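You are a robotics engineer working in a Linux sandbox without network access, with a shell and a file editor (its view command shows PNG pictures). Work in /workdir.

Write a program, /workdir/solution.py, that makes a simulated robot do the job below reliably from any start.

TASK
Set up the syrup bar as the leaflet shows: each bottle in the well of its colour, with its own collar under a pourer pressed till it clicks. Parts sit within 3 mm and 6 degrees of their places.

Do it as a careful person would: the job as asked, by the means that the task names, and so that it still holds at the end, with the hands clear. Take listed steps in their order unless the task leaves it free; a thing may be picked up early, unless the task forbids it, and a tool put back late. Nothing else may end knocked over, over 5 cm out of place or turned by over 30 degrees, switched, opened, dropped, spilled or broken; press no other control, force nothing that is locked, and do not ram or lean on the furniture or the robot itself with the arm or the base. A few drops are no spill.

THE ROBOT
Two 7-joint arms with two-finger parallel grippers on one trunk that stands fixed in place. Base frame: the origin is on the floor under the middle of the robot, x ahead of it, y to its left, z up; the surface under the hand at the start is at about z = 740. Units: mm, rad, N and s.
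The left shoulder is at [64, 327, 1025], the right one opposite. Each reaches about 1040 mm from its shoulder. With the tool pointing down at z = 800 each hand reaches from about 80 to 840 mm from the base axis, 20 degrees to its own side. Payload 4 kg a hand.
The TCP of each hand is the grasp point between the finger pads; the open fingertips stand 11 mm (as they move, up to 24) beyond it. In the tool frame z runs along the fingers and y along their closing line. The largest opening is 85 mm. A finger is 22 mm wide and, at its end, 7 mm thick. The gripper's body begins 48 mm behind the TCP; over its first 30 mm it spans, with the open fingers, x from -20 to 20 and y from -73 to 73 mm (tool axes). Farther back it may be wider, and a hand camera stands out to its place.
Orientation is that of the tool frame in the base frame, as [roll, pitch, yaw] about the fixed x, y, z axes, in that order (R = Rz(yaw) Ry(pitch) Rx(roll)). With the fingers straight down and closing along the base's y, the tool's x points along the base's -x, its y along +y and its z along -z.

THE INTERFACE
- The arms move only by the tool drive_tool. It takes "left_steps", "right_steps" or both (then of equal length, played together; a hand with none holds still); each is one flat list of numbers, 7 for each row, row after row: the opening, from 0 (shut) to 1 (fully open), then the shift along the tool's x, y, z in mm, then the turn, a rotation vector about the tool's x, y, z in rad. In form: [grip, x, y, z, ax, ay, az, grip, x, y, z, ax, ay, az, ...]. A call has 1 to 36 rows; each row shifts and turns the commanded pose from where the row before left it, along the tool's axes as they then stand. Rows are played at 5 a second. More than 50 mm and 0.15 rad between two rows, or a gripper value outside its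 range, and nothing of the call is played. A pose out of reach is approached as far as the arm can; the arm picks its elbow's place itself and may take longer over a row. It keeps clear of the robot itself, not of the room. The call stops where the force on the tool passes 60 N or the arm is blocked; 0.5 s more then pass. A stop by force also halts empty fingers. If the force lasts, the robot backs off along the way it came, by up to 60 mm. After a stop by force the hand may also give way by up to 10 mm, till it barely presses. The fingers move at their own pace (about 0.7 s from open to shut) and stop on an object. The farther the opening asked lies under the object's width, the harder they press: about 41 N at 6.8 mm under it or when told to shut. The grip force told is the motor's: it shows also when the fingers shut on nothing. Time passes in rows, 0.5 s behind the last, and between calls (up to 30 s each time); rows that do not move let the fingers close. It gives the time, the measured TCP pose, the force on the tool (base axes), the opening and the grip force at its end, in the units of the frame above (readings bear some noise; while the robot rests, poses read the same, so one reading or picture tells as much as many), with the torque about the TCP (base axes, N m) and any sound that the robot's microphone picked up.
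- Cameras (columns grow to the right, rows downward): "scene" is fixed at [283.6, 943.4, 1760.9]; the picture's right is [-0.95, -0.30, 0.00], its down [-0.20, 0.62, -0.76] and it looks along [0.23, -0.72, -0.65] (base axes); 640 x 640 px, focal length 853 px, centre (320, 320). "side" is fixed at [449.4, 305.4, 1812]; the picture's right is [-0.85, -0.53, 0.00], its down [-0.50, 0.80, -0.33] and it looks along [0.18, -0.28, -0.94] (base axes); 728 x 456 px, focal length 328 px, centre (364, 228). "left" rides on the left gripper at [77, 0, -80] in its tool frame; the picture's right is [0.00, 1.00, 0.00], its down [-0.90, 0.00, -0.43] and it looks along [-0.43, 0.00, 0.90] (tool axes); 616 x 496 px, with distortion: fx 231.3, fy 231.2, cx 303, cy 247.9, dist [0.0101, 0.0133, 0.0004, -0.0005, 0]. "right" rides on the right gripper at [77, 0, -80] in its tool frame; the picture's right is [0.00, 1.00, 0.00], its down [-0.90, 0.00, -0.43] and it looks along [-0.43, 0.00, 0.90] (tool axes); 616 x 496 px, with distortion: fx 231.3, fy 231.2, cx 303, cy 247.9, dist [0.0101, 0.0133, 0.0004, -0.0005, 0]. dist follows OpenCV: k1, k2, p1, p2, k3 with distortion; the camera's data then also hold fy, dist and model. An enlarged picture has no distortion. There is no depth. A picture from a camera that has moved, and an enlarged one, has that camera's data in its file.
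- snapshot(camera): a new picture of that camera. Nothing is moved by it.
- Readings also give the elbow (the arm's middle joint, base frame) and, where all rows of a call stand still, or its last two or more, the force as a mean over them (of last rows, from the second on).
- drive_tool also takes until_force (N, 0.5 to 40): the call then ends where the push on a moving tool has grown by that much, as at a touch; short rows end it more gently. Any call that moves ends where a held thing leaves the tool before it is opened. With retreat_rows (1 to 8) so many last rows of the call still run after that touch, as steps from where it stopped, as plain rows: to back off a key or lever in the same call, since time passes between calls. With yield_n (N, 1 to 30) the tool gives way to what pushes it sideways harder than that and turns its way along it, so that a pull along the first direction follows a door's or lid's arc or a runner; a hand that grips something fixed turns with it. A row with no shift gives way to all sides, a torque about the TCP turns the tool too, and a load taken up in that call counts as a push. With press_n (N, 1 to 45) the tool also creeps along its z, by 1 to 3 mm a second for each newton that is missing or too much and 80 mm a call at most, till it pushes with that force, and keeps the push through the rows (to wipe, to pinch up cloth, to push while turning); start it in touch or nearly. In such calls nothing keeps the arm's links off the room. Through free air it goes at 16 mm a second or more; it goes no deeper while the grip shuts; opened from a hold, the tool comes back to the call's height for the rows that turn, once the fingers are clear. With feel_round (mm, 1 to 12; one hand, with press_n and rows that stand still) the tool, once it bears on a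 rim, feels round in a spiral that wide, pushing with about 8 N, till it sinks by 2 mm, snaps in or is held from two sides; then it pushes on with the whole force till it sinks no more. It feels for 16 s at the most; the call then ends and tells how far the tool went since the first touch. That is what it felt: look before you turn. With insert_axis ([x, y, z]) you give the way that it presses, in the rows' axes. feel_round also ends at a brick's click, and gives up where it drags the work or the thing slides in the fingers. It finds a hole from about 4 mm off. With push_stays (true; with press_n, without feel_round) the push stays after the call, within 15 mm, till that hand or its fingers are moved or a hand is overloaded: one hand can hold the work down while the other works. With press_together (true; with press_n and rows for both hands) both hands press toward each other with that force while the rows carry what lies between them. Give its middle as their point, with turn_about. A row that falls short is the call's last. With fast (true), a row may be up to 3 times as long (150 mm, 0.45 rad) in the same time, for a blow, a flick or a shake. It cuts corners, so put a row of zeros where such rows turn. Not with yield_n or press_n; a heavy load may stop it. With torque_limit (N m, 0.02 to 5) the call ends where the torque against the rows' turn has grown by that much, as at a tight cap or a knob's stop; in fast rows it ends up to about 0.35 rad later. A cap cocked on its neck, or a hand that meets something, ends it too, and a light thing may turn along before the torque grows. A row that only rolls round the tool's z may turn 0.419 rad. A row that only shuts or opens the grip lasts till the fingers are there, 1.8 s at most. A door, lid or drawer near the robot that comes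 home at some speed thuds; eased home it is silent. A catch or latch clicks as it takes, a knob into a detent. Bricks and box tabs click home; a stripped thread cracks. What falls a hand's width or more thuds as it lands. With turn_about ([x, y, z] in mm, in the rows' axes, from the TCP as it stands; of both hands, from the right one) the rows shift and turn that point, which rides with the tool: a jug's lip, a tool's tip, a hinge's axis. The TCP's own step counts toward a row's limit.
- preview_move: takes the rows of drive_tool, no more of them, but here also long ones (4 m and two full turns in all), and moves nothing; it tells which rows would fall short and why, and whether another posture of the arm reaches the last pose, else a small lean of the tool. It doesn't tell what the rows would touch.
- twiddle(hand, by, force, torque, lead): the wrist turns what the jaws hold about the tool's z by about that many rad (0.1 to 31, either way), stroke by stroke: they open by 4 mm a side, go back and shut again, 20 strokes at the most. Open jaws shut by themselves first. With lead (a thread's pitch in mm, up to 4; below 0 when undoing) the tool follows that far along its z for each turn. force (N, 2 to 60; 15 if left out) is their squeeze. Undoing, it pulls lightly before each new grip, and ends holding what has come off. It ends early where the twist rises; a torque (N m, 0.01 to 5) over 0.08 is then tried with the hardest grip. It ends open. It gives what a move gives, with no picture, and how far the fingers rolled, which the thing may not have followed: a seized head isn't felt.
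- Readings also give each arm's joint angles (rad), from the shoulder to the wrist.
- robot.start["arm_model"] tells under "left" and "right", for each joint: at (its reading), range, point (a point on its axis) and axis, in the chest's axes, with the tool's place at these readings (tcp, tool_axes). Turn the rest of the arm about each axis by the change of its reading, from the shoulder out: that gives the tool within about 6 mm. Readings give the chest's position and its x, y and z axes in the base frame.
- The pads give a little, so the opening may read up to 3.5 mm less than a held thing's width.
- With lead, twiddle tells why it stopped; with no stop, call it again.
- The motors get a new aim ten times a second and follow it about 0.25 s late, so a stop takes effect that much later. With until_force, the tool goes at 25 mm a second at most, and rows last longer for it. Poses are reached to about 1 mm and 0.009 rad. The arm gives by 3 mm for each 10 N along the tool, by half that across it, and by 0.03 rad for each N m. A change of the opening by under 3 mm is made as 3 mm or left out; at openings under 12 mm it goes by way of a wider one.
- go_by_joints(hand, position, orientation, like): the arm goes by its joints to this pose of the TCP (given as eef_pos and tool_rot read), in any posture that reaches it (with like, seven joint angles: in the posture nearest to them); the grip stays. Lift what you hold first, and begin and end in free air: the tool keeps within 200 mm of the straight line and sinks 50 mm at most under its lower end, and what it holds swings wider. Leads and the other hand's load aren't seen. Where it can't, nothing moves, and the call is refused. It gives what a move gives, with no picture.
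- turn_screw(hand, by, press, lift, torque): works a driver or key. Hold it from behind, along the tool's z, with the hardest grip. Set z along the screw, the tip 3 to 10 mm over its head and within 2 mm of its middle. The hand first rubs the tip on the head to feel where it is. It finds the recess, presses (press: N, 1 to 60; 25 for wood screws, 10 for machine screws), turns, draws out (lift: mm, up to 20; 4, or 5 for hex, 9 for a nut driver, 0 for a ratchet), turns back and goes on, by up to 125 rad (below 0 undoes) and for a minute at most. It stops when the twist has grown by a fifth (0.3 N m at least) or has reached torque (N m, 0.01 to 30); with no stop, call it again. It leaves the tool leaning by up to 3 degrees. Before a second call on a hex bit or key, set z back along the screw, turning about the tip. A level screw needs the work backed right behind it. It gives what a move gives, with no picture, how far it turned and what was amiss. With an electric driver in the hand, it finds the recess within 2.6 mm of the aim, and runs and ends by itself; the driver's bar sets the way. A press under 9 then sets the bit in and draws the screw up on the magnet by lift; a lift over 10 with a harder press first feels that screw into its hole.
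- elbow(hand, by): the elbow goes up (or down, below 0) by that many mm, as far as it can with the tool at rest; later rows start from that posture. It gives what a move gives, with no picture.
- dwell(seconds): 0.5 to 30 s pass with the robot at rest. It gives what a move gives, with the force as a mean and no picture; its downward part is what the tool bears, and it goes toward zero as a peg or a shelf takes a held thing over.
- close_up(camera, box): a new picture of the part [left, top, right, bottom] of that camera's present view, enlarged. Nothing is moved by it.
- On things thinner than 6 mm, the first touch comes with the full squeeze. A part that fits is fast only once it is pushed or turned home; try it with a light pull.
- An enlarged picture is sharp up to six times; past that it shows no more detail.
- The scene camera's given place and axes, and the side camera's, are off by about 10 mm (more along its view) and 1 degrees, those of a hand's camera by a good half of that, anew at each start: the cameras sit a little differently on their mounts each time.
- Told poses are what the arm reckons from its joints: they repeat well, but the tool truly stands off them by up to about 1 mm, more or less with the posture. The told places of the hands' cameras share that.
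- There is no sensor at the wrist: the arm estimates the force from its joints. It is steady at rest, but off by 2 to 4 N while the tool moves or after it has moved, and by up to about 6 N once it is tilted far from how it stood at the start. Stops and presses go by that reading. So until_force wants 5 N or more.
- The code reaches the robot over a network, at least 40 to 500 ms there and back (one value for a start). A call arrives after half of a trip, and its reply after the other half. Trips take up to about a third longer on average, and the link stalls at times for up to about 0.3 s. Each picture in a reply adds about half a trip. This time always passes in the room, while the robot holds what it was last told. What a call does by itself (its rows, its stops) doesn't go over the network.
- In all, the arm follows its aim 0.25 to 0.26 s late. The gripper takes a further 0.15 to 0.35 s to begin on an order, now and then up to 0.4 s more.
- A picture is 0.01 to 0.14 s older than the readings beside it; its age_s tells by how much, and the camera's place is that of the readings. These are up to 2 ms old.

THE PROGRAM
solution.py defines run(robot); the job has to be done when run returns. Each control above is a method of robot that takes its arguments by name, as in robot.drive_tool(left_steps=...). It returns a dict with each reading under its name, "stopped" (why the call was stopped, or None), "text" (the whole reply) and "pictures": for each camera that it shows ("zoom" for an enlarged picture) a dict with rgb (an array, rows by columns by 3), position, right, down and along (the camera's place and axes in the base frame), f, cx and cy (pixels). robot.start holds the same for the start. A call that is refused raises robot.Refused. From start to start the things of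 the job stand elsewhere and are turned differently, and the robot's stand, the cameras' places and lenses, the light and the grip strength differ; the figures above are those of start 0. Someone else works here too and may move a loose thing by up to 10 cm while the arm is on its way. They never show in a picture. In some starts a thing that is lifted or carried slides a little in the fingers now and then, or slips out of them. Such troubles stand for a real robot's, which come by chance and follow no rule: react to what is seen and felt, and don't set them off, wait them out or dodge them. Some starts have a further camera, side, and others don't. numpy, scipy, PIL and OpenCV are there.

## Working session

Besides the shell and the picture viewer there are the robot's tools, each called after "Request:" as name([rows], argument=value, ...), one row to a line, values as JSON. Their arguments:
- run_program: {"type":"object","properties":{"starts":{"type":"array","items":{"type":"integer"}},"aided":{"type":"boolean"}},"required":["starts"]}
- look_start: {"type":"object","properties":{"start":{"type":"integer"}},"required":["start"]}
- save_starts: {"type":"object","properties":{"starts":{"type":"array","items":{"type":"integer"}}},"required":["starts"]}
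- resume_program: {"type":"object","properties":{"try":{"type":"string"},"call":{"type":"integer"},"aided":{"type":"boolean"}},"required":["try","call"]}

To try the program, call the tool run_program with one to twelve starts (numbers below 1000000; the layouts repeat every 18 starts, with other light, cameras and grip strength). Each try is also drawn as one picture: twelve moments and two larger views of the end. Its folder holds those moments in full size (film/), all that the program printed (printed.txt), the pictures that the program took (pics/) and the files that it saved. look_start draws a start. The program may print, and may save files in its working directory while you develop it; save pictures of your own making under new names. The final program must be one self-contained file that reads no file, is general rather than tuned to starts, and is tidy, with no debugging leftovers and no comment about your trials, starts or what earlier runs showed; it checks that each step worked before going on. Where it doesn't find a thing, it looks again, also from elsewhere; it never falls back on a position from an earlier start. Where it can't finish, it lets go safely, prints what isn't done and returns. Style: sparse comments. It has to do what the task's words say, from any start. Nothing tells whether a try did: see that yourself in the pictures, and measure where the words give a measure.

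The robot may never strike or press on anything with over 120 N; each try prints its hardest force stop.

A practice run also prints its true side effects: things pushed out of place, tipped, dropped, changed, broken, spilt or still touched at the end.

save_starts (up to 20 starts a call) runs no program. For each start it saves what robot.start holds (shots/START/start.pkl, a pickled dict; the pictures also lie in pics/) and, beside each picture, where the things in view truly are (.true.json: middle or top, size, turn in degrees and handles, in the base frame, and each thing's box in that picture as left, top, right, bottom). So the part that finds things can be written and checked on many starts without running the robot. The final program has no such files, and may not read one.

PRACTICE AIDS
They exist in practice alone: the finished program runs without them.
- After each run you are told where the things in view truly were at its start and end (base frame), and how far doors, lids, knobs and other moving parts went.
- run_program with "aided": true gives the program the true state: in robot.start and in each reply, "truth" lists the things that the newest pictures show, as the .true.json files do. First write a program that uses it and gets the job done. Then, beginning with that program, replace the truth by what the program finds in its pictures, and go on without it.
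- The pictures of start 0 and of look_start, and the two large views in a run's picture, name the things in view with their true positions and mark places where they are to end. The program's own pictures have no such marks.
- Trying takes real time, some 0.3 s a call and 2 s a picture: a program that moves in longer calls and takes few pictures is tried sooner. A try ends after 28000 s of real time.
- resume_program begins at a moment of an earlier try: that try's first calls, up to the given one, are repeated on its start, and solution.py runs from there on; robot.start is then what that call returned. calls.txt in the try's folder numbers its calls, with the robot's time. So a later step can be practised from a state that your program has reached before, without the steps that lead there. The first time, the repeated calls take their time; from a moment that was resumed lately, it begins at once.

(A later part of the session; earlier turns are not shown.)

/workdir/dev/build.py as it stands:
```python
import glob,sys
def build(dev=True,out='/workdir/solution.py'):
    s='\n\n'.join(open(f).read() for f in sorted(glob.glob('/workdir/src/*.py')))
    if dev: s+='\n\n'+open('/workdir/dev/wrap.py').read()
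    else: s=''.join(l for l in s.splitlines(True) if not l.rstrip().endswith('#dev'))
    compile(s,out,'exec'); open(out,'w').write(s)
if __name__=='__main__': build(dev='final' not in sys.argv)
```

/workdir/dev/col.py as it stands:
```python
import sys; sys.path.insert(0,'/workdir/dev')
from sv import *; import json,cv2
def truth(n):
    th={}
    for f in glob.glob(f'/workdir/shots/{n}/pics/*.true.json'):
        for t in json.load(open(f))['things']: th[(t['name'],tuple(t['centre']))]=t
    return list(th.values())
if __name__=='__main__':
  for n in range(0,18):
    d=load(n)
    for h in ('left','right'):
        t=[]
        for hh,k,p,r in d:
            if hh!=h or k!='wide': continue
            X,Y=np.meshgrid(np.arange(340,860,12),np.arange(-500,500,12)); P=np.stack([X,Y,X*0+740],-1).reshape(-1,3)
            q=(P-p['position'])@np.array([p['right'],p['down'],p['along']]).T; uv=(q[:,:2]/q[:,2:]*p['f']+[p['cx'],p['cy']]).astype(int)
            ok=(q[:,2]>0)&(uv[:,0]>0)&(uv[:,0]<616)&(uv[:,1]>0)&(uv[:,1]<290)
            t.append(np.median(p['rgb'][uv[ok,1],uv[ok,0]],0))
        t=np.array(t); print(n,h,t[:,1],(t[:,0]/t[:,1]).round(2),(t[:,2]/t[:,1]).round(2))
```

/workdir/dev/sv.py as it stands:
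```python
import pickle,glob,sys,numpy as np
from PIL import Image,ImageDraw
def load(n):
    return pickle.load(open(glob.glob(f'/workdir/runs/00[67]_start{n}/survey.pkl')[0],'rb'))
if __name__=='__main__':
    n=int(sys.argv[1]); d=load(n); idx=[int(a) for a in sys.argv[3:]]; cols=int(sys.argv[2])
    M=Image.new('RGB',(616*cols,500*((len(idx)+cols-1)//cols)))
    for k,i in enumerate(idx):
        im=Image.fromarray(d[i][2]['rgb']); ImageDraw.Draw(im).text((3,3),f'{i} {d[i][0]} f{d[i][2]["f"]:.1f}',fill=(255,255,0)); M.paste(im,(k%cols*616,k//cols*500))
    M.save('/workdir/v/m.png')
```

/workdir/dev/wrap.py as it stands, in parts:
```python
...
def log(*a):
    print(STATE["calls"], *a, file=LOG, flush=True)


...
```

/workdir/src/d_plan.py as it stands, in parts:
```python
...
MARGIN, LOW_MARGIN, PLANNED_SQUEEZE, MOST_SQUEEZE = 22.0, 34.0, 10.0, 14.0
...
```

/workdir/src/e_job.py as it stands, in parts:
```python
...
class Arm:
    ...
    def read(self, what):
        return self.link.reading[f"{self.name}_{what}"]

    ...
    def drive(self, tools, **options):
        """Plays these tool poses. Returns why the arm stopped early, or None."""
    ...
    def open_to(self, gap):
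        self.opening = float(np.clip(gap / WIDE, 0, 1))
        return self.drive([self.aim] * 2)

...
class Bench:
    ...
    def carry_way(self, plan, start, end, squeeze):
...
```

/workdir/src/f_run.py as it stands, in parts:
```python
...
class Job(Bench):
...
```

```bash
cd /workdir; sed -n 1,290p src/f_run.py
```

```text
# Where the left hand looks from: x, y, z, azimuth and tilt. The right hand's places are their mirror images.
TABLE_STATIONS = ((400, 420, 1120, 0, 15), (620, 470, 1130, 0, 20), (400, 90, 1120, 0, 15), (720, 150, 1070, -15, 30))
RACK_STATIONS = ((-40, 110, 1000, -100, 20), (-60, 60, 1000, 70, 8))
SLIDES = np.eye(6)[:2]
ROLL = 22.0
MOST_MISSES = 6


def stations(arm, places, offset):
    return [pose(attitude(azimuth * arm.side, tilt), np.add((x, y * arm.side, z), offset))
            for x, y, z, azimuth, tilt in places]


class Job(Bench):
    def __init__(self, robot):
        self.link = Link(robot)
        super().__init__([Arm(self.link, "left"), Arm(self.link, "right")])
        self.wells, self.surveys = {}, 0

    def kind(self, kind, placed=None):
        return [part for part in self.parts if part.kind == kind and placed in (None, part.placed)]

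    def go(self, arm, tool):
        """Takes the empty hand to the pose, after the other one has gone to rest."""
        if self.active not in (None, arm):
            self.go(self.active, self.active.rest)
        self.active = arm
        for _ in range(2):
            way = self.empty_way(arm, arm.aim, tool, arm.gap, MOST_SQUEEZE)
            if way is not None and arm.reaches(way):
                if arm.drive([*way, way[-1]]):
                    raise Failure("the arm was stopped on its way")
                return
            log("  no way", way is None)  #dev
            arm.unwind()
        if tool is not arm.rest:
            raise NoWay("the arm has no way there")

    def visit(self, arm, tools):
        """Takes the hand in turn to those of the poses that are free and in reach."""
        for tool in tools:
            room = clearance(*arm_spheres(arm.shoulder, tool[None], WIDE), self.solids(arm))[0]
            if room > 20 and np.isfinite(strain(arm.shoulder, tool)):
                try:
                    self.go(arm, tool)
                except NoWay:
                    continue
                yield tool

    def lookouts(self, arm, point, distance=300.0):
        """Two poses from which this hand's camera sees the point from different sides."""
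        rots = np.array([attitude(azimuth, tilt) for azimuth in range(0, 360, 20) for tilt in (0, 15, 30, 45, 60)])
        along = rots @ CAMERA_AXES[2]
        tools = pose(rots, point - distance * along - rots @ CAMERA_AT)
        room = clearance(*arm_spheres(arm.shoulder, tools, WIDE), self.solids(arm))
        cost = np.where(room > 25, strain(arm.shoulder, tools), np.inf) + 4 * ramp(along[:, 2], -0.95, -0.5)
        for _ in range(2):
            best = cost.argmin()
            yield tools[best]
            cost = cost + 3 * ramp(along @ along[best], 0.8, 1)

    def survey(self, focus=None):
        """Looks over the table, each time from somewhat different places and closely at the focus."""
        first = not self.wells
        offset = np.array([(0, 0, 0), (-50, 40, 0), (-20, -60, -15), (-70, -20, 10)][self.surveys % 4])
        self.surveys += 1
        views, close = [], []
        for arm in sorted(self.arms, key=lambda arm: arm is not self.active):
            own = [arm.look() for _ in self.visit(arm, stations(arm, TABLE_STATIONS, offset))]
            if first and own:
                balance(own)
                if self.rack is None:
                    frame, score = search(own, RACK_REST, (450, 900, -400, 400), 4, TABLE)[0]
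                    log("rack", frame[:3, 3], score)  #dev
                    self.rack = frame if score > 0.6 else None
            views += own
            if self.rack is not None:
                for _ in self.visit(arm, stations(arm, RACK_STATIONS, offset * (0.5, 1, 0) + (*self.rack[:2, 3], 0))):
                    views.append(arm.look())
                    if first:
                        close += [views[-1], arm.look(apply(self.rack, flat((-50, 60), (-80, 80), RACK_TOP)))]
            if focus is not None and (focus[1] > 0) == (arm.side > 0):
                for _ in self.visit(arm, self.lookouts(arm, focus)):
                    views += [arm.look(), arm.look(focus + ring(110, 0, 8))]
        if first:
            self.measure_rack(close)
        self.find_parts(views)

    def measure_rack(self, views):
        if len({id(view.eye) for view in views}) == 2:
            yaw = np.degrees(np.arctan2(self.rack[1, 0], self.rack[0, 0]))
            self.rack, share = calibrate(views, np.r_[self.rack[:3, 3], yaw])
            labels = np.array([apply(self.rack, grid(np.arange(-55, -40, 2), y + np.arange(-27, 28, 2), RACK_TOP))
                               for _, y in WELLS]).reshape(6, -1, 3)
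            seen = np.array([[view.sample(np.where(view.map("hand"), np.float32("nan"), view.map(colour)), labels)
                              for view in views] for colour in FLAVOURS])
            shown = np.nanmean(seen, (1, 3))
            wells = linear_sum_assignment(-np.nan_to_num(shown))[1]
            log("calibrated", self.rack[:3, 3], np.degrees(self.rack[1, 0]), share, [a.eye.mount * [1, 1, 1, 1e3, 1e3, 1e3] for a in self.arms], wells, shown[range(5), wells])  #dev
            if share > 0.8 and shown[range(5), wells].min() > 0.2:
                self.wells = dict(zip(FLAVOURS + (None,), WELLS[[*wells, *np.setdiff1d(range(6), wells)]]))
                return
        self.rack = None
        for arm in self.arms:
            arm.eye.mount = np.zeros(6)
        raise Failure("the rack and its labels were not made out")

    def find_parts(self, views):
        rack = [solid.corners for solid in self.fixtures()[:2]]
        frame, score = search(views, LEAFLET_REST, (700, 1050, -450, 450), 4, self.table, rack)[0]
        self.leaflet = frame if score > 0.8 or self.leaflet is None else self.leaflet
        log("leaflet", frame[:3, 3], score)  #dev
        block = Part("block")
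        for quality, frame in sightings(views, block, block.rests[0], self.region(), self.table, rack, 3)[:1]:
            self.block = frame if quality > 0.45 else self.block
            log("block", frame[:3, 3], quality)  #dev
        groups = {}
        for part in self.parts:
            if not part.settled:
                groups.setdefault(part.name, []).append(part)
        for group in sorted(groups.values(), key=lambda group: group[0].small):
            before = [part.frame for part in group if part.frame is not None]
            found = self.sight(views, group, False)
            if len(found) < len(group):
                found += self.sight(views, group, True)
            for part, frame in zip(group, found + [None] * len(group)):
                part.frame = frame
                part.sure = frame is not None and any(np.linalg.norm((frame - old)[:3, 3]) < 4 for old in before)

    def region(self, on_rack=False, overhang=0.0):
        front, back, end = (RACK_FRONT, RACK_BACK, RACK_END) if on_rack else (TABLE_FRONT, TABLE_BACK, TABLE_END)
        return np.repeat(self.rack[:2, 3], 2) + (front - overhang, back, -end, end)

    def on_table(self, part, frame):
        """Whether some of it lies well inside the table's edges, which may themselves look like a lying post."""
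        x, y, _ = apply(np.linalg.inv(self.rack), np.vstack(part.hulls(frame))).T
        return ((x > TABLE_FRONT + 20) & (abs(y) < TABLE_END - 20)).any()

    def sight(self, views, group, on_rack):
        """Frames at which parts of this sort show on the table or on the rack's top, the likeliest first."""
        part, found = group[0], []
        for k, rest in enumerate(part.rests):
            if rest.marks:
                region = self.region(on_rack, np.linalg.norm(part.middle(rest.frame)[:2]))
                seen = sightings(views, part, rest, region, self.table + on_rack * RACK_TOP,
                                 self.screens(part, on_rack), len(group) + 4)
            else:
                seen = self.posts_in_block(views, part) if part.kind == "post" and not on_rack else []
            doubt = (0.8 if k and part.kind != "pourer" else 1) * (0.7 if on_rack else 1)
            found += [(quality * doubt, frame) for quality, frame in seen if self.on_table(part, frame)]
        found.sort(key=lambda sighting: -sighting[0])
        log("seen", part.name, on_rack * "on rack", [(round(q, 2), *f[:2, 3].round(1).tolist(), round(f[2, 2])) for q, f in found[:len(group) + 2]])  #dev
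        frames = []
        for quality, frame in found:
            if quality > 0.33 and all(np.linalg.norm(part.middle(frame) - part.middle(other)) > 27 for other in frames):
                frames.append(frame)
        return frames[:len(group)]

    def posts_in_block(self, views, post):
        for hole in apply(self.block, [(33, 0, 0), (-33, 0, 0)]) if self.block is not None else ():
            frame, share = fit(views, post, pose(pos=hole), 1.5 * SLIDES, (2.5, 1.5, 1), floor=hole[2] + BLOCK_TOP + 8)
            yield 2.2 * np.nan_to_num(share), frame

    def screens(self, part, on_rack=False):
        """Bodies that may hide this loose part or be mistaken for it."""
        hulls = [hull for other in self.parts if other.frame is not None and other is not part
                 and (other.settled or part.small and not other.small) for hull in other.hulls()]
        if part.small and not on_rack:
            hulls += [solid.corners for solid in self.fixtures()[:3]]
        if self.block is not None and (part.small or part.kind == "post"):
            hulls.append(apply(self.block, box((-66, 66), (-31, 31), (0, BLOCK_TOP))))
        return hulls

    def before(self, view, part, frame=None):
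        """The other parts' bodies that are nearer to the camera than this one."""
        far = np.linalg.norm(part.middle(frame) - view.place)
        return [hull for other in self.parts if other is not part and other.frame is not None
                for hull in other.hulls() if np.linalg.norm(hull.mean(0) - view.place) < far]

    def check_around(self, arm, target):
        """Makes sure that the loose parts near the target still lie where they were seen."""
        view = arm.look()
        for part in self.parts:
            radius = 220 if part.small else 350
            if part.settled or part.frame is None or np.linalg.norm(part.middle() - target.middle()) > radius:
                continue
            hidden = self.before(view, part) + self.screens(part, part.frame[2, 3] > self.table + 30)
            share = fit([view], part, part.frame, 2 * SLIDES, (2.5, 1.5, 1), hidden)[1]
            log("   around", part.name, round(share, 2), part.sure)  #dev
            if share < 0.2 and not part.sure:
                raise Failure(f"the {part.name} is not where it was")

    def inspect(self, arm, part):
        """Takes the part's pose from a close look. Returns the share of its outline that bears this out."""
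        guesses = part.lookalikes()
        view = arm.look(np.vstack([hull for guess in guesses for hull in part.hulls(guess)]))
        floor = self.table + BLOCK_TOP + 8 if part.kind == "post" and part.rest is part.rests[0] else 0.0
        hidden = self.before(view, part)
        matches = [match(view, part, guess, table_twists(part.rest_at(guess), 2.5), hidden, floor) for guess in guesses]
        frame, share = best_of(matches)
        if share < matches[0][1] + (0.03 if part.small else 0.12):
            frame, share = matches[0]
        log("inspect", part.name, (frame - part.frame)[:3, 3], angle_between(frame, part.frame).round(1), round(share, 2), "colour 1 at", frame[:3, 3])  #dev
        note_fit("inspect", part, frame, part.frame, share)  #dev
        if not share > 0.5:
            part.perched = False
            raise Failure(f"the {part.name} is not where it was")
        part.frame = frame
        return share

    def goals(self, part):
        """The free places that this part may have in the finished bar."""
        height = self.table + SEATS[part.kind][0]
        if part.kind in ("bottle", "cup"):
            spots = apply(self.rack, [(*self.wells[part.colour], 0)])
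        elif part.kind == "post":
            spots = apply(self.rack, np.c_[HOLES, [0, 0]])
        elif part.kind == "sign":
            a, b = (apply(post.frame, (0, 0, 200)) for post in self.kind("post"))
            return [pose(turn("z", np.degrees(np.arctan2(*(a - b)[1::-1]))), (*(a + b)[:2] / 2, height))]
        else:
            spots = [bottle.frame[:3, 3] for bottle in self.kind("bottle") if part.colour in (None, bottle.colour)]
        taken = [other.frame[:2, 3] for other in self.kind(part.kind) if other.settled and other is not part]
        return [pose(pos=(*spot[:2], height)) for spot in spots
                if all(np.linalg.norm(spot[:2] - other) > 20 for other in taken)]

    def choose(self, parts):
        """The part that is easiest to place now, with its goal."""
        rated = []
        for part in parts:
            picks = self.picks(part, part.frame)
            for goal in self.goals(part):
                cost = min([plan.cost for plan in self.plans(part, picks, goal)[:1]] + [9])
                rated.append((cost + 2 * part.misses, part, goal))
        return min(rated, key=lambda entry: entry[0])[1:]

    def approach(self, part, goal):
        """Brings a hand over the part and looks at it. Returns the plan, or None if the look calls for a new one."""
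        refusals = []
        for plan in self.options(part, goal):
            arm, lifted = plan.arm, shifted(plan.pick, UP * LIFT)
            hover = self.hover(arm, plan.pick, max(HOVER, self.table + 180 - plan.pick[2, 3]))
            if refusals.count(arm) > 3 or self.empty_way(arm, arm.rest, hover, WIDE, PLANNED_SQUEEZE) is None:
                continue
            way = self.carry_way(plan, lifted, plan.over_target(), PLANNED_SQUEEZE)
            if way is None:
                continue
            log("plan", part.name, arm.name, round(plan.cost, 2), "direct" if plan.final else "relay", "pick", plan.pick[:3, 3], attitude_angles(plan.pick).round(), plan.pick_gap, "place", plan.place[:3, 3], attitude_angles(plan.place).round(), plan.place_gap)  #dev
            try:
                self.go(arm, hover)
                if arm.reaches(np.array([plan.pick, lifted, *way[::2], way[-1], plan.place])):
                    break
                if arm not in refusals:
                    arm.unwind()
            except NoWay:
                pass
            refusals.append(arm)
        else:
            raise NoWay(f"there is no way to place the {part.name}")
        plan.pick = self.close_in(arm, part, plan.pick)
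        return None if plan.pick is None else plan

    def close_in(self, arm, part, tool):
        """Corrects the tool's pose at the part by a close look. None if the part lies too differently for that."""
        self.check_around(arm, part)
        if arm.move(self.hover(arm, tool)):
            raise Failure("the arm was stopped on its way")
        known = part.frame
        shift, swing = (5, 8) if self.inspect(arm, part) > 0.68 else (2, 4)
        if np.linalg.norm((part.frame - known)[:3, 3]) > shift or angle_between(part.frame, known) > swing:
            return None
        return part.frame @ np.linalg.inv(known) @ tool

    def roll_free(self, part):
        """Rolls a pourer that lies too close to something a little toward open space, under the fingertips."""
        yaw, options = np.degrees(np.arctan2(*part.frame[1::-1, 2])), []
        top = (*apply(part.frame, (0, 0, 9))[:2], part.hulls()[0][:, 2].max())
        leans = [(90, 0), (-90, 0), *product((0, 180), range(-45, 46, 15))]
        for arm, side in product(self.arms, (90, -90)):
            way, solids = turn("z", yaw + side)[:, 0], self.solids(arm, part)
            tools = np.array([pose(attitude(yaw + azimuth, tilt), top - 3 * way)
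                              @ pose(pos=(10 * np.sign(tilt), 0, -tip_reach(0))) for azimuth, tilt in leans])
            costs = sum(rate(arm.shoulder, shifted(tools, way * along), (0,), solids, self.table, LIFT)[0]
                        for along in (0, ROLL))
            room = clearance(np.vstack(part.hulls())[None] + way * ROLL, 0.0, solids)[0]
            options += [(cost - room, arm, tool, way) for cost, tool in zip(costs, tools) if cost < np.inf and room > 0]
        if not options:
            raise Failure("a pourer lies where it cannot be taken")
        _, arm, tool, way = min(options, key=lambda option: option[0])
        log("roll", arm.name, _, tool[:3, 3], attitude_angles(tool), way)  #dev
```

```bash
cd /workdir; sed -n 291,560p src/f_run.py
```

```text
        self.go(arm, self.hover(arm, tool, self.table + 180 - tool[2, 3]))
        tool = self.close_in(arm, part, tool)
        if tool is not None:
            arm.open_to(0)
            arm.move(shifted(tool, UP * 14))
            arm.creep(shifted(tool, UP * -3), 6)
            if arm.tool[2, 3] > tool[2, 3] - 2:
                arm.press(7, 3)
                arm.press(7, 10, way * ROLL)
                part.frame, part.sure = shifted(part.frame, way * ROLL / 2), False
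            self.withdraw()

    def take(self, plan):
        arm, part, width = plan.arm, plan.part, plan.grasp.width
        arm.open_to(plan.pick_gap)
        if (arm.move(shifted(plan.pick, UP * min(LIFT, 26 + plan.pick_gap / 6)))
                or arm.creep(plan.pick, 8) and arm.tool[2, 3] > plan.pick[2, 3] + 2):
            raise Failure(f"the fingers met something over the {part.name}")
        arm.open_to(width - 4 if part.kind == "cup" else 0)
        if not arm.holds(width):
            arm.open_to(plan.pick_gap)
            raise Failure(f"the fingers missed the {part.name}")
        plan.held = shifted(plan.held, apply(np.linalg.inv(arm.tool), plan.pick[:3, 3]) * (1, 0, 1))

    def carry(self, plan, end):
        way = self.carry_way(plan, plan.arm.aim, end, MOST_SQUEEZE)
        if way is None or plan.arm.drive([*way, way[-1]]):
            raise Failure(f"the {plan.part.name} was not carried to its place")

    def in_hand(self, plan):
        """Looks whether the held part has slid, and if so takes its new pose in the hand. Returns the picture."""
        arm, part = plan.arm, plan.part
        if not arm.holds(plan.grasp.width):
            raise Failure(f"the {part.name} slipped out")
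        frame = arm.tool @ plan.held
        view = arm.look(np.vstack(part.hulls(frame)))
        x, y, z = arm.tool[:3, :3].T
        pivot, none = apply(frame, plan.grasp.point), np.zeros(3)
        twists = np.block([[x, none], [z, none], [none, y], [y, none], [none, x], [none, z]])
        still, share = match(view, part, frame, twists * np.c_[[0.4, 0.4, 0.003, 0.3, 0.003, 0.003]], pivot=pivot)
        slid, better = best_of(match(view, part, shifted(still, -UP * drop), twists[:3] * np.c_[[3, 3, 0.06]],
                                     pivot=pivot) for drop in (0, 9, 18, 27))
        log("  in hand", arm.tool[:3, :3].T @ (still - frame)[:3, 3], angle_between(still, frame).round(1), round(share, 2), "loose", arm.tool[:3, :3].T @ (slid - frame)[:3, 3], angle_between(slid, frame).round(1), round(better, 2), "SLID" if better > share + 0.1 else "")  #dev
        note_fit("hand", part, slid if better > share + 0.1 else still, frame, share, pivot)  #dev
        plan.held = np.linalg.inv(arm.tool) @ (slid if better > share + 0.1 and part.kind != "sign" else still)
        return view

    def rack_offset(self, view, part, frame):
        """How far the rack shows from its known place in this picture: the arm's own error in this posture."""
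        hidden = [hull for other in self.parts if other.frame is not None
                  for hull in other.hulls(frame if other is part else None)]
        seen, share = fit([view], Rack, self.rack, 0.8 * SLIDES, (2, 1.2, 1), hidden)
        log("  rack offset", (seen - self.rack)[:2, 3], round(share, 2))  #dev
        return (seen - self.rack)[:3, 3] if share > 0.6 else np.zeros(3)

    def line_up(self, plan):
        """Brings the held part over its target, however it sits in the hand. Returns the last picture."""
        for _ in range(3):
            before = plan.held
            view = self.in_hand(plan)
            if np.linalg.norm((plan.held - before)[:3, 3]) < 2 and angle_between(plan.held, before) < 2:
                break
            plan.arm.rise(shifted(plan.arm.aim, UP * max(0, (plan.over_target() - plan.arm.aim)[2, 3])))
            self.carry(plan, plan.over_target())
        return view

    def insert(self, plan):
        """Lowers the held part into or onto its seat, feeling for it where it catches."""
        arm, part, depth = plan.arm, plan.part, SEATS[plan.part.kind][1]
        pecks = np.vstack([(0, 0, 0), ring(1, 0, 6)[[0, 3, 1, 4, 2, 5]], ring(2, 0, 8)[[0, 4, 2, 6, 1, 5, 3, 7]]])
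        for peck in pecks @ turn("z", attitude_angles(plan.place)[0]).T * (1.4 if part.kind == "post" else 2.4):
            offset = self.rack_offset(self.line_up(plan), part, arm.tool @ plan.held)
            place = shifted(plan.target, offset + peck) @ np.linalg.inv(plan.held)
            arm.move(shifted(place, UP * (plan.rise - 4)))
            arm.creep(shifted(place, UP * -5), 6)
            touched = left = arm.tool[2, 3] - place[2, 3]
            if left > 2.5 and arm.holds(plan.grasp.width):
                if part.kind in ("collar", "pourer", "sign"):
                    arm.press(9, 3, feel_round=3.5)
                else:
                    arm.press(10, 4)
                if 2.5 < arm.tool[2, 3] - place[2, 3] < touched - 3:
                    arm.creep(pose(place[:3, :3], (*arm.aim[:2, 3], place[2, 3] - 3)), 10)
                left = arm.tool[2, 3] - place[2, 3]
            log("  remaining", round(touched, 1), round(left, 1))  #dev
            if left < max(5, 0.38 * depth) or touched - left > 0.7 * depth:
                return
            arm.rise(shifted(place, UP * plan.rise))
        raise Failure(f"the {part.name} does not go in")

    def set_down(self, plan):
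        """Lowers the held part onto the table."""
        self.line_up(plan)
        plan.arm.creep(shifted(plan.over_target(), UP * -(plan.rise + 4)), 6)

    def let_go(self, plan):
        arm = plan.arm
        arm.open_to(plan.place_gap)
        arm.rise(shifted(arm.tool, UP * LIFT))
        arm.move(self.hover(arm, plan.place))
        arm.open_to(WIDE)

    def put_back(self, plan):
        """Returns the held part to where it was taken from, or sets it down where the hand is."""
        arm = plan.arm
        back = plan.part.frame @ pose(plan.part.frame[:3, :3].T @ (plan.pick @ np.linalg.inv(plan.grasp.frame))[:3, :3])
        plan.target, plan.rise, plan.place, plan.place_gap = back, LIFT, plan.pick, plan.pick_gap
        arm.rise(shifted(arm.tool, UP * ABOVE))
        try:
            self.carry(plan, plan.over_target())
            self.set_down(plan)
        except Failure:
            plan.place = pose(arm.aim[:3, :3], (*arm.aim[:2, 3], self.table + 20))
            if arm.holds(plan.grasp.width):
                arm.creep(plan.place, 6)
            plan.place = arm.tool
        self.let_go(plan)

    def seated(self, arm, part):
        """Looks whether the part sits at its goal, from other sides too if there is doubt."""
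        goal, floor = part.frame, self.table + RACK_TOP + 15
        twists = np.diag([0.8] * 3 + [0.01 if part.kind == "post" else 0.002] * 3)
        others = self.visit(arm, self.lookouts(arm, part.middle(), 280.0 if part.kind == "sign" else 230.0))
        best = (goal, 0.0)
        for _ in chain([] if part.kind == "sign" else [arm.aim], others):
            view = arm.look(np.vstack(part.hulls(goal)))
            hidden = self.before(view, part)
            frame, share = match(view, part, goal, twists, hidden, floor)
            log("confirm", part.name, (frame - goal)[:3, 3], angle_between(frame, goal).round(1), round(share, 2))  #dev
            note_fit("confirm", part, frame, goal, share)  #dev
            if share > 0.6:
                if part.kind == "post":
                    part.frame = shifted(frame, -self.rack_offset(view, part, frame))
                return True
            halfway = shifted(goal, UP * SEATS[part.kind][1] / 2)
            raised = match(view, part, halfway, np.diag([2, 2, 6, 0.04, 0.04, 0.01]), hidden, floor)
            best = max(best, raised, key=lambda result: result[1])
        part.frame, part.perched = best[0], best[1] > 0.6
        return False

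    def click(self, part):
        """Presses the pourer home with the fingertips, on both sides of its spout. Returns whether it clicked."""
        heard, top = self.link.clicks, apply(part.frame, (0, 0, 18.5))
        tools = np.array([pose(attitude(azimuth, tilt), top) @ pose(pos=(10, 0, -tip_reach(15)))
                          for tilt in (6, 12, 20, 28) for azimuth in range(0, 360, 15)])
        options = []
        for arm in self.arms:
            costs = rate(arm.shoulder, tools, (15,), self.solids(arm, part), self.table, 45)[0]
            options += [(cost + attitude_angles(tool)[1] / 15 + (arm is not self.active), arm, tool)
                        for cost, tool in zip(costs, tools) if np.isfinite(cost)]
        for _, arm, tool in sorted(options, key=lambda option: option[0])[:2]:
            self.go(arm, shifted(tool, UP * 45))
            arm.open_to(15)
            arm.move(shifted(tool, UP * 16))
            arm.creep(shifted(tool, UP * -6), 6)
            if arm.tool[2, 3] > tool[2, 3] - 3.5:
                for force in (22, 32, 40, 45):
                    if self.link.clicks == heard:
                        arm.press(force, 7)
                if self.link.clicks == heard:
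                    arm.creep(shifted(arm.aim, UP * -6), 10, 1.0)
            arm.rise(shifted(tool, UP * 50))
            arm.open_to(WIDE)
            if self.link.clicks > heard:
                return True
        return False

    def place(self, part, goal):
        """One go at a part: to its goal, or to a stopover from which the goal is easier."""
        try:
            plan = self.approach(part, goal)
        except NoWay:
            if part.kind == "pourer" and part.frame[2, 2] < 0.7:
                return self.roll_free(part)
            raise
        if plan is None:
            return
        arm, heard = plan.arm, self.link.clicks
        self.take(plan)
        part.perched = False
        try:
            if arm.move(shifted(plan.pick, UP * LIFT), 20):
                raise Failure(f"the {part.name} was not lifted")
            self.carry(plan, plan.over_target())
            if plan.final:
                self.insert(plan)
            else:
                self.set_down(plan)
        except Failure:
            if arm.holds(plan.grasp.width):
                self.put_back(plan)
                raise
            part.frame = pose(part.frame[:3, :3], (*(arm.tool @ plan.held)[:2, 3], part.frame[2, 3]))
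            raise Failure(f"the {part.name} slipped out") from None
        part.frame, part.sure = goal if plan.final else plan.target, False
        self.let_go(plan)
        if plan.final:
            if not self.seated(arm, part):
                raise Failure(f"the {part.name} is not in its place")
            part.perched = True
            if part.kind == "pourer" and self.link.clicks == heard and not self.click(part):
                raise Failure("a pourer did not click")
            part.placed, part.perched = True, False

    def withdraw(self):
        arm = self.active
        if arm is not None:
            arm.rise(shifted(arm.tool, UP * np.clip(self.table + 200 - arm.tool[2, 3], LIFT, 80)))
            arm.open_to(WIDE)

    def step(self, kind):
        """Places all parts of a kind. After a mishap it looks over the table anew."""
        troubled = None
        while self.kind(kind, False):
            left = self.kind(kind, False)
            part = troubled or left[0]
            try:
                if troubled:
                    self.withdraw()
                    self.survey(None if part.frame is None else part.middle())
                    troubled = None
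                checkpoint(self)  #dev
                if all(other.frame is None for other in left):
                    raise Failure(f"the {part.name} is not in sight")
                part, goal = self.choose([other for other in left if other.frame is not None])
                self.place(part, goal)
                part.misses += 0.5 * (not part.placed)
                if part.misses > MOST_MISSES:
                    raise Failure(f"the {part.name} cannot be brought to its place")
            except Failure as failure:
                log("FAILURE", failure)  #dev
                part.misses += 1
                if part.misses > MOST_MISSES:
                    raise
                print(f"Looking again: {failure}.")
                troubled = part

    def find_rack(self):
        if self.wells: return  #dev
        for arm in self.arms:
            arm.unwind()
        for attempts_left in (2, 1, 0):
            try:
                return self.survey()
            except Failure:
                if not attempts_left:
                    raise

    def work(self):
        try:
            self.find_rack()
            for kind in SEATS:
                self.step(kind)
        except Failure as failure:
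            print(f"Stopped: {failure}.")
        try:
            self.withdraw()
            if self.active is not None:
                self.go(self.active, self.active.rest)
        except Failure as failure:
            print(f"The hand did not get back to rest: {failure}.")
        left = [part.name for part in self.parts if not part.placed]
        print(f"Not done: {', '.join(left)}." if left else "The syrup bar is set up.")


def run(robot):
    Job(robot).work()
```

```bash
cd /workdir/dev; export OMP_NUM_THREADS=1; cp -r ../src ../src_029; python3 build.py; cat sim.py | head -60; cat t37.py; cat lib.py
```

```text
from lib import *
def setup(n):
    j=Job(FakeRobot(n)); R,L,f=pickle.load(open(f'/workdir/dev/found{n}.pkl','rb')); j.rack,j.leaflet=R,L
    j.wells=dict(zip(FLAVOURS+(None,),WELLS))
    tr=truth(n); f=[x for x in f if x[0] not in('cup','post')]+[(t['name'].split()[-1],None,pose(pos=[*t['centre'][:2],740])) for t in tr if t['name'].split()[-1] in('cup','post')]
    for p in j.parts:
        x=next((x for x in f if x[0]==p.kind and x[1]==p.colour),None)
        if x is None: print('missing',p.name); continue
        p.frame=x[2]; f=[y for y in f if y is not x]
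    a,c=[p.frame[:3,3] for p in j.parts if p.kind=='post']; j.block=pose(turn('z',np.degrees(np.arctan2(*(a-c)[1::-1]))),(a+c)/2)
    for a in j.arms: a.aim=a.rest
    return j
def simulate(j):
    out=''
    for kind in SEATS:
        for it in range(16):
            left=[p for p in j.kind(kind,False) if p.frame is not None and p.misses<3]
            if not left: break
            p,goal=j.choose(left); ok=False
            for k,pl in enumerate(j.options(p,goal)):
                arm=pl.arm
                if j.carry_way(pl,shifted(pl.pick,UP*LIFT),pl.over_target(),10) is None: continue
                H=j.hover(arm,pl.pick,max(HOVER,j.table+180-pl.pick[2,3]))
                r1=route(arm.shoulder,arm.aim if arm is j.active else arm.rest,H,WIDE,j.solids(arm),740,10)
                if r1 is None: out+='(unwind)'; r1=route(arm.shoulder,arm.rest,H,WIDE,j.solids(arm),740,10)
                if r1 is not None: ok=True; break
            if not ok: out+=f'{kind[:3]} FAIL at {p.frame[:2,3].round()}; '; p.misses+=3; continue
            A,B=attitude_angles(pl.pick),attitude_angles(pl.place)
            if pl.cost>2.5 or k or not pl.final or kind=='sign': out+=f"{kind[:3]}{'' if pl.final else '>>'}{arm.name[0]} {pl.cost:.1f}{'#%d'%k if k else ''} t{A[1]:.0f}"+(f'/{B[1]:.0f}' if kind=='pourer' else '')+(f' a{pl.grasp.point[0]:.0f}' if kind=='sign' else '')+'; '
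            p.frame,p.placed=(goal,True) if pl.final else (pl.target,False); j.active=arm; arm.aim=j.hover(arm,pl.place)
    return out
if __name__=='__main__':
  for n in map(int,sys.argv[1:]):
    t0=time.time(); print(n,simulate(setup(n)),round(time.time()-t0),flush=True)
from sim import *
r=Run('020_start35'); j=r.job(max(c for c in r.state['points'] if c<690)); p=j.kind('sign')[0]
VERBOSE[0]=1
for lo,hi in ((696,739),(750,793),(811,854)):
    t0=time.time(); f=j.sight([r.view(c) for c in r.calls if lo<=c<=hi],[p],False)[0]; print(round(time.time()-t0),f[:3,3],f[:3,2])
print(match(r.view(801),p,f,table_twists(p.rests[1],2.5)))
for name in ('026_start37','026_start42','026_start43','023_start39'):
    r2=Run(name); cp=min(r2.state['points']); j2=r2.job(cp); j2.sight([v for v in (r2.view(c) for c in r2.calls if c<=cp) if v.f<250],j2.kind('sign'),False)
VERBOSE[0]=0
rng=np.random.default_rng(0); j.active=None
poses=[f]
while len(poses)<14:
    F=pose(turn('z',rng.uniform(0,360)),(rng.uniform(330,850),j.rack[1,3]+rng.uniform(-520,300),j.table))@p.rests[1].frame
    pts=apply(F,box(np.linspace(-156,156,20),(0,),(0,25,50)))
    if clearance(pts[None],3.0,j.solids(j.arms[0],p))[0]>0 or 0: poses.append(F)
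for F in poses:
    p.frame=F; out=f'{F[:2,3].round()} top {np.degrees(np.arctan2(F[1,2],F[0,2])):.0f}: '; t0=time.time()
    for it in range(5):
        ok=False
        for k,pl in enumerate(j.options(p,j.goals(p)[0])):
            H=j.hover(pl.arm,pl.pick,max(HOVER,j.table+180-pl.pick[2,3]))
            if j.empty_way(pl.arm,pl.arm.rest,H,WIDE,10) is not None and j.carry_way(pl,shifted(pl.pick,UP*LIFT),pl.over_target(),10) is not None: ok=True; break
        if not ok: out+='FAIL'; break
        out+=f"{pl.arm.name[0]} w{pl.grasp.width} {pl.cost:.1f}#{k} t{attitude_angles(pl.pick)[1]:.0f}/{attitude_angles(pl.place)[1]:.0f}; "; p.frame=pl.target
        if pl.final: break
    print(out,round(time.time()-t0),flush=True)
import sys,glob; sys.path.insert(0,'/workdir/dev')
for _f in sorted(glob.glob('/workdir/src/*.py')): exec(compile(open(_f).read(),_f,'exec'))
from sv import load
from col import truth
import pickle,time
from PIL import Image,ImageDraw
np.set_printoptions(suppress=True,linewidth=200,precision=2,legacy='1.25')
def notes(r): return ""
def reading_pose(r,h): return pose(Rotation.from_euler('xyz',r[h+'_tool_rot']).as_matrix(),r[h+'_eef_pos'])
def survey(n):
    eyes={h:Eye() for h in('left','right')}
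    return eyes,[View(p,eyes[h],reading_pose(r,h),r[h+'_finger_gap']) for h,k,p,r in load(n)]
def sheet(ims,cols,f='/workdir/v/m.png'):
    ims=[np.ascontiguousarray(i if i.ndim==3 else np.dstack([i]*3)).clip(0,255).astype(np.uint8) for i in ims]
    h=max(i.shape[0] for i in ims); w=max(i.shape[1] for i in ims); M=np.zeros((h*((len(ims)+cols-1)//cols),w*cols,3),np.uint8)
    for k,i in enumerate(ims): M[k//cols*h:k//cols*h+i.shape[0],k%cols*w:k%cols*w+i.shape[1]]=i
    Image.fromarray(M).save(f)
def calibrated(n):
    eyes,vs=survey(n); R,c=pickle.load(open('/workdir/dev/cal.pkl','rb'))[n]
    for h in eyes: eyes[h].mount,eyes[h].gain=c[h]
    return R,eyes,vs
import json
def runview(run,num,eye,gap=85):
    f=glob.glob(f'/workdir/runs/{run:03d}_*/pics/{num:03d}_*.png')[0]; d=json.load(open(f[:-4]+'.json')); d['rgb']=np.array(Image.open(f).convert('RGB'))
    ax=Rotation.from_matrix([d['right'],d['down'],d['along']]).as_matrix(); Rt=ax.T@CAMERA_AXES
    return View(d,eye,pose(Rt,np.array(d['position'])-Rt@CAMERA_AT),gap)
def overlay(v,items,k=1,hand=True):
    im=cv2.resize((v.map('rgb')*170).clip(0,255).astype(np.uint8),None,fx=k,fy=k,interpolation=cv2.INTER_CUBIC)
    if hand:
        cs,_=cv2.findContours(v.map('hand').astype(np.uint8),cv2.RETR_LIST,cv2.CHAIN_APPROX_NONE); cv2.drawContours(im,[c*k for c in cs],-1,(255,128,0),1)
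    for p,F in items:
        for pts,nn,st in outline(v,p,F,v.map('hand')):
            for u in (v.project(pts)+.5)*k-.5: cv2.circle(im,tuple(np.round(u*16).astype(int).tolist()),14,(0,255,255) if st!='steel' else (255,0,255),-1,cv2.LINE_AA,4)
    return im
VERBOSE=[0]
def log(*a):
    if VERBOSE[0]: print(*a)
def keep(v): pass
def count_call(r): pass
def note_fit(*a): pass
class FakeRobot:
    def __init__(s,n): s.start=pickle.load(open(f'/workdir/shots/{n}/start.pkl','rb'))
STATE={"calls":0}
def checkpoint(j): pass
class Run:
    def __init__(s,name):
        s.dir=sorted(glob.glob(f'/workdir/runs/{name}*'))[0]; s.state=pickle.load(open(s.dir+'/state.pkl','rb')); e=s.state['end']
        s.eyes={}
        for h,d in zip(('left','right'),e['arms']): s.eyes[h]=Eye(); s.eyes[h].mount,s.eyes[h].gain=d['mount'],d['gain']
        s.files=sorted(glob.glob(s.dir+'/pics/*_zoom.png'),key=lambda f:int(f.split('/')[-1].split('_')[0]))[-len(s.state['views']):]; s.rack=e['job']['rack']; s.calls=[v['call'] for v in s.state['views']]
    def view(s,call):
        k=s.calls.index(call); m=s.state['views'][k]
        return View(dict(rgb=np.array(Image.open(s.files[k]).convert('RGB')),f=m['f'],cx=m['centre'][0]+.5,cy=m['centre'][1]+.5),s.eyes[m['arm']],m['tool'],m['gap'])
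    def survey(s,k=0):
        return [v for v in (s.view(c) for c in s.calls[:16]) if v.f<250]
    def job(s,call=None):
        j=Job(FakeRobot(0)); d=s.state['points'][call] if call else s.state['end']; vars(j).update(d['job'])
        for a,x in zip(j.arms,d['arms']):
            a.eye,a.aim=s.eyes[a.name],x['aim']
            if a.name==d['active']: j.active=a
        for p,x in zip(j.parts,d['parts']): vars(p).update(x)
        return j
```

```bash
cd /workdir/dev; export OMP_NUM_THREADS=1; cat >> wrap.py <<'EOF'


if os.path.exists("/workdir/dev/inject.txt"):
    DROP = eval(open("/workdir/dev/inject.txt").read())
    _carry, _dropped = Job.carry, set()

    def _dropping(self, plan, end):
        rng = np.random.default_rng([int(abs(self.rack[1, 3]) * 1000), len(_dropped)])
        if id(plan.part) not in _dropped:
            _dropped.add(id(plan.part))
            way = self.carry_way(plan, plan.arm.aim, end, MOST_SQUEEZE)
            if way is not None and rng.random() < DROP.get(plan.part.kind, 0):
                arm, k = plan.arm, int(rng.integers(len(way)))
                arm.drive([*way[:k + 1], way[k]])
                opening = arm.opening
                log("INJECT", plan.part.name, k, len(way), (arm.tool @ plan.held)[:3, 3])
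                print("TEST DROP", plan.part.name)
                arm.open_to(min(plan.grasp.width + 14, 85))
                arm.opening = opening
                arm.drive([way[k]] * 3 + [*way[k:], way[-1]])
                return
        return _carry(self, plan, end)

    Job.carry = _dropping
EOF
echo '{"bottle":0.15,"collar":0.15,"pourer":0.2,"cup":0.5,"post":0.35,"sign":0.8}' > inject.txt; python3 build.py; (timeout 500 python3 sim.py 0 1 2 3 4 5 6 7 8 > /tmp/s1.txt &  timeout 500 python3 sim.py 9 10 11 12 13 14 15 16 17 > /tmp/s2.txt; wait); cat /tmp/s1.txt /tmp/s2.txt
```

```text
0 pour 3.1 t25/-65; pou>>l 3.4 t15/15; sigl 2.8 t57 a0;  5
1 poul 3.4 t12/-78; pou>>r 4.9 t25/25; sigr 2.1 t57 a0;  7
2 sigr 3.6 t35 a0;  5
3 pou>>r 3.4 t-25/-25; pou>>r 3.7 t-25/-25; pou>>l 4.2 t-42/-6; sig>>r 3.3 t-10 a0; sigr 2.1 t-30 a0;  6
4 pour 2.6 t-12/78; poul 3.2 t-25/65; pou>>l 4.0 t0/0; sig>>r 4.7 t0 a0; sigr 3.6 t42 a0;  6
5 poul 3.6 t12/-78; pou>>l 3.2 t18/-42; posr 1.2#3 t42; sigl 3.5 t57 a-40;  7
6 pou>>l 3.1 t0/0; sig>>r 4.6 t0 a0; sigr 3.5 t42 a0;  6
7 pou>>r 3.3 t-35/-35; pou>>l 3.5 t15/15; sig>>r 4.7 t0 a0; sigr 3.6 t42 a0;  5
8 pour 4.1 t12/-78; posr 0.7#1 t28; sigr 3.3 t35 a0;  5
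9 pour 2.5 t-45/45; pou>>r 3.2 t0/0; sig>>r 4.0 t0 a0; sigr 2.8 t-30 a40;  5
10 colr 2.6 t10; sigr 2.7 t-30 a40;  6
11 poul 2.7 t25/-65; pou>>l 5.5 t10/10; sigl 2.1 t57 a0;  11
12 pou>>l 3.1 t15/15; pou>>l 4.6 t-30/-30; sigr 2.4 t57 a0;  8
13 coll 2.6 t20; pour 3.2 t-12/78; pour 3.8 t12/-78; sigr 2.1 t50 a0;  5
14 coll 2.9 t42; sig>>r 5.6#2 t-10 a0; sigr 3.5 t42 a0;  7
15 poul 2.8 t-12/78; (unwind)sig>>r 4.7#1 t0 a0; sigr 3.6 t42 a0;  6
16 poul 2.7 t-45/45; pou>>l 4.5 t18/-42; sigl 2.8 t57 a0;  5
17 coll 2.7 t35; pou FAIL at [592. -92.]; sig>>r 5.7 t-15 a40; sigr 2.4 t50 a0;  6
```

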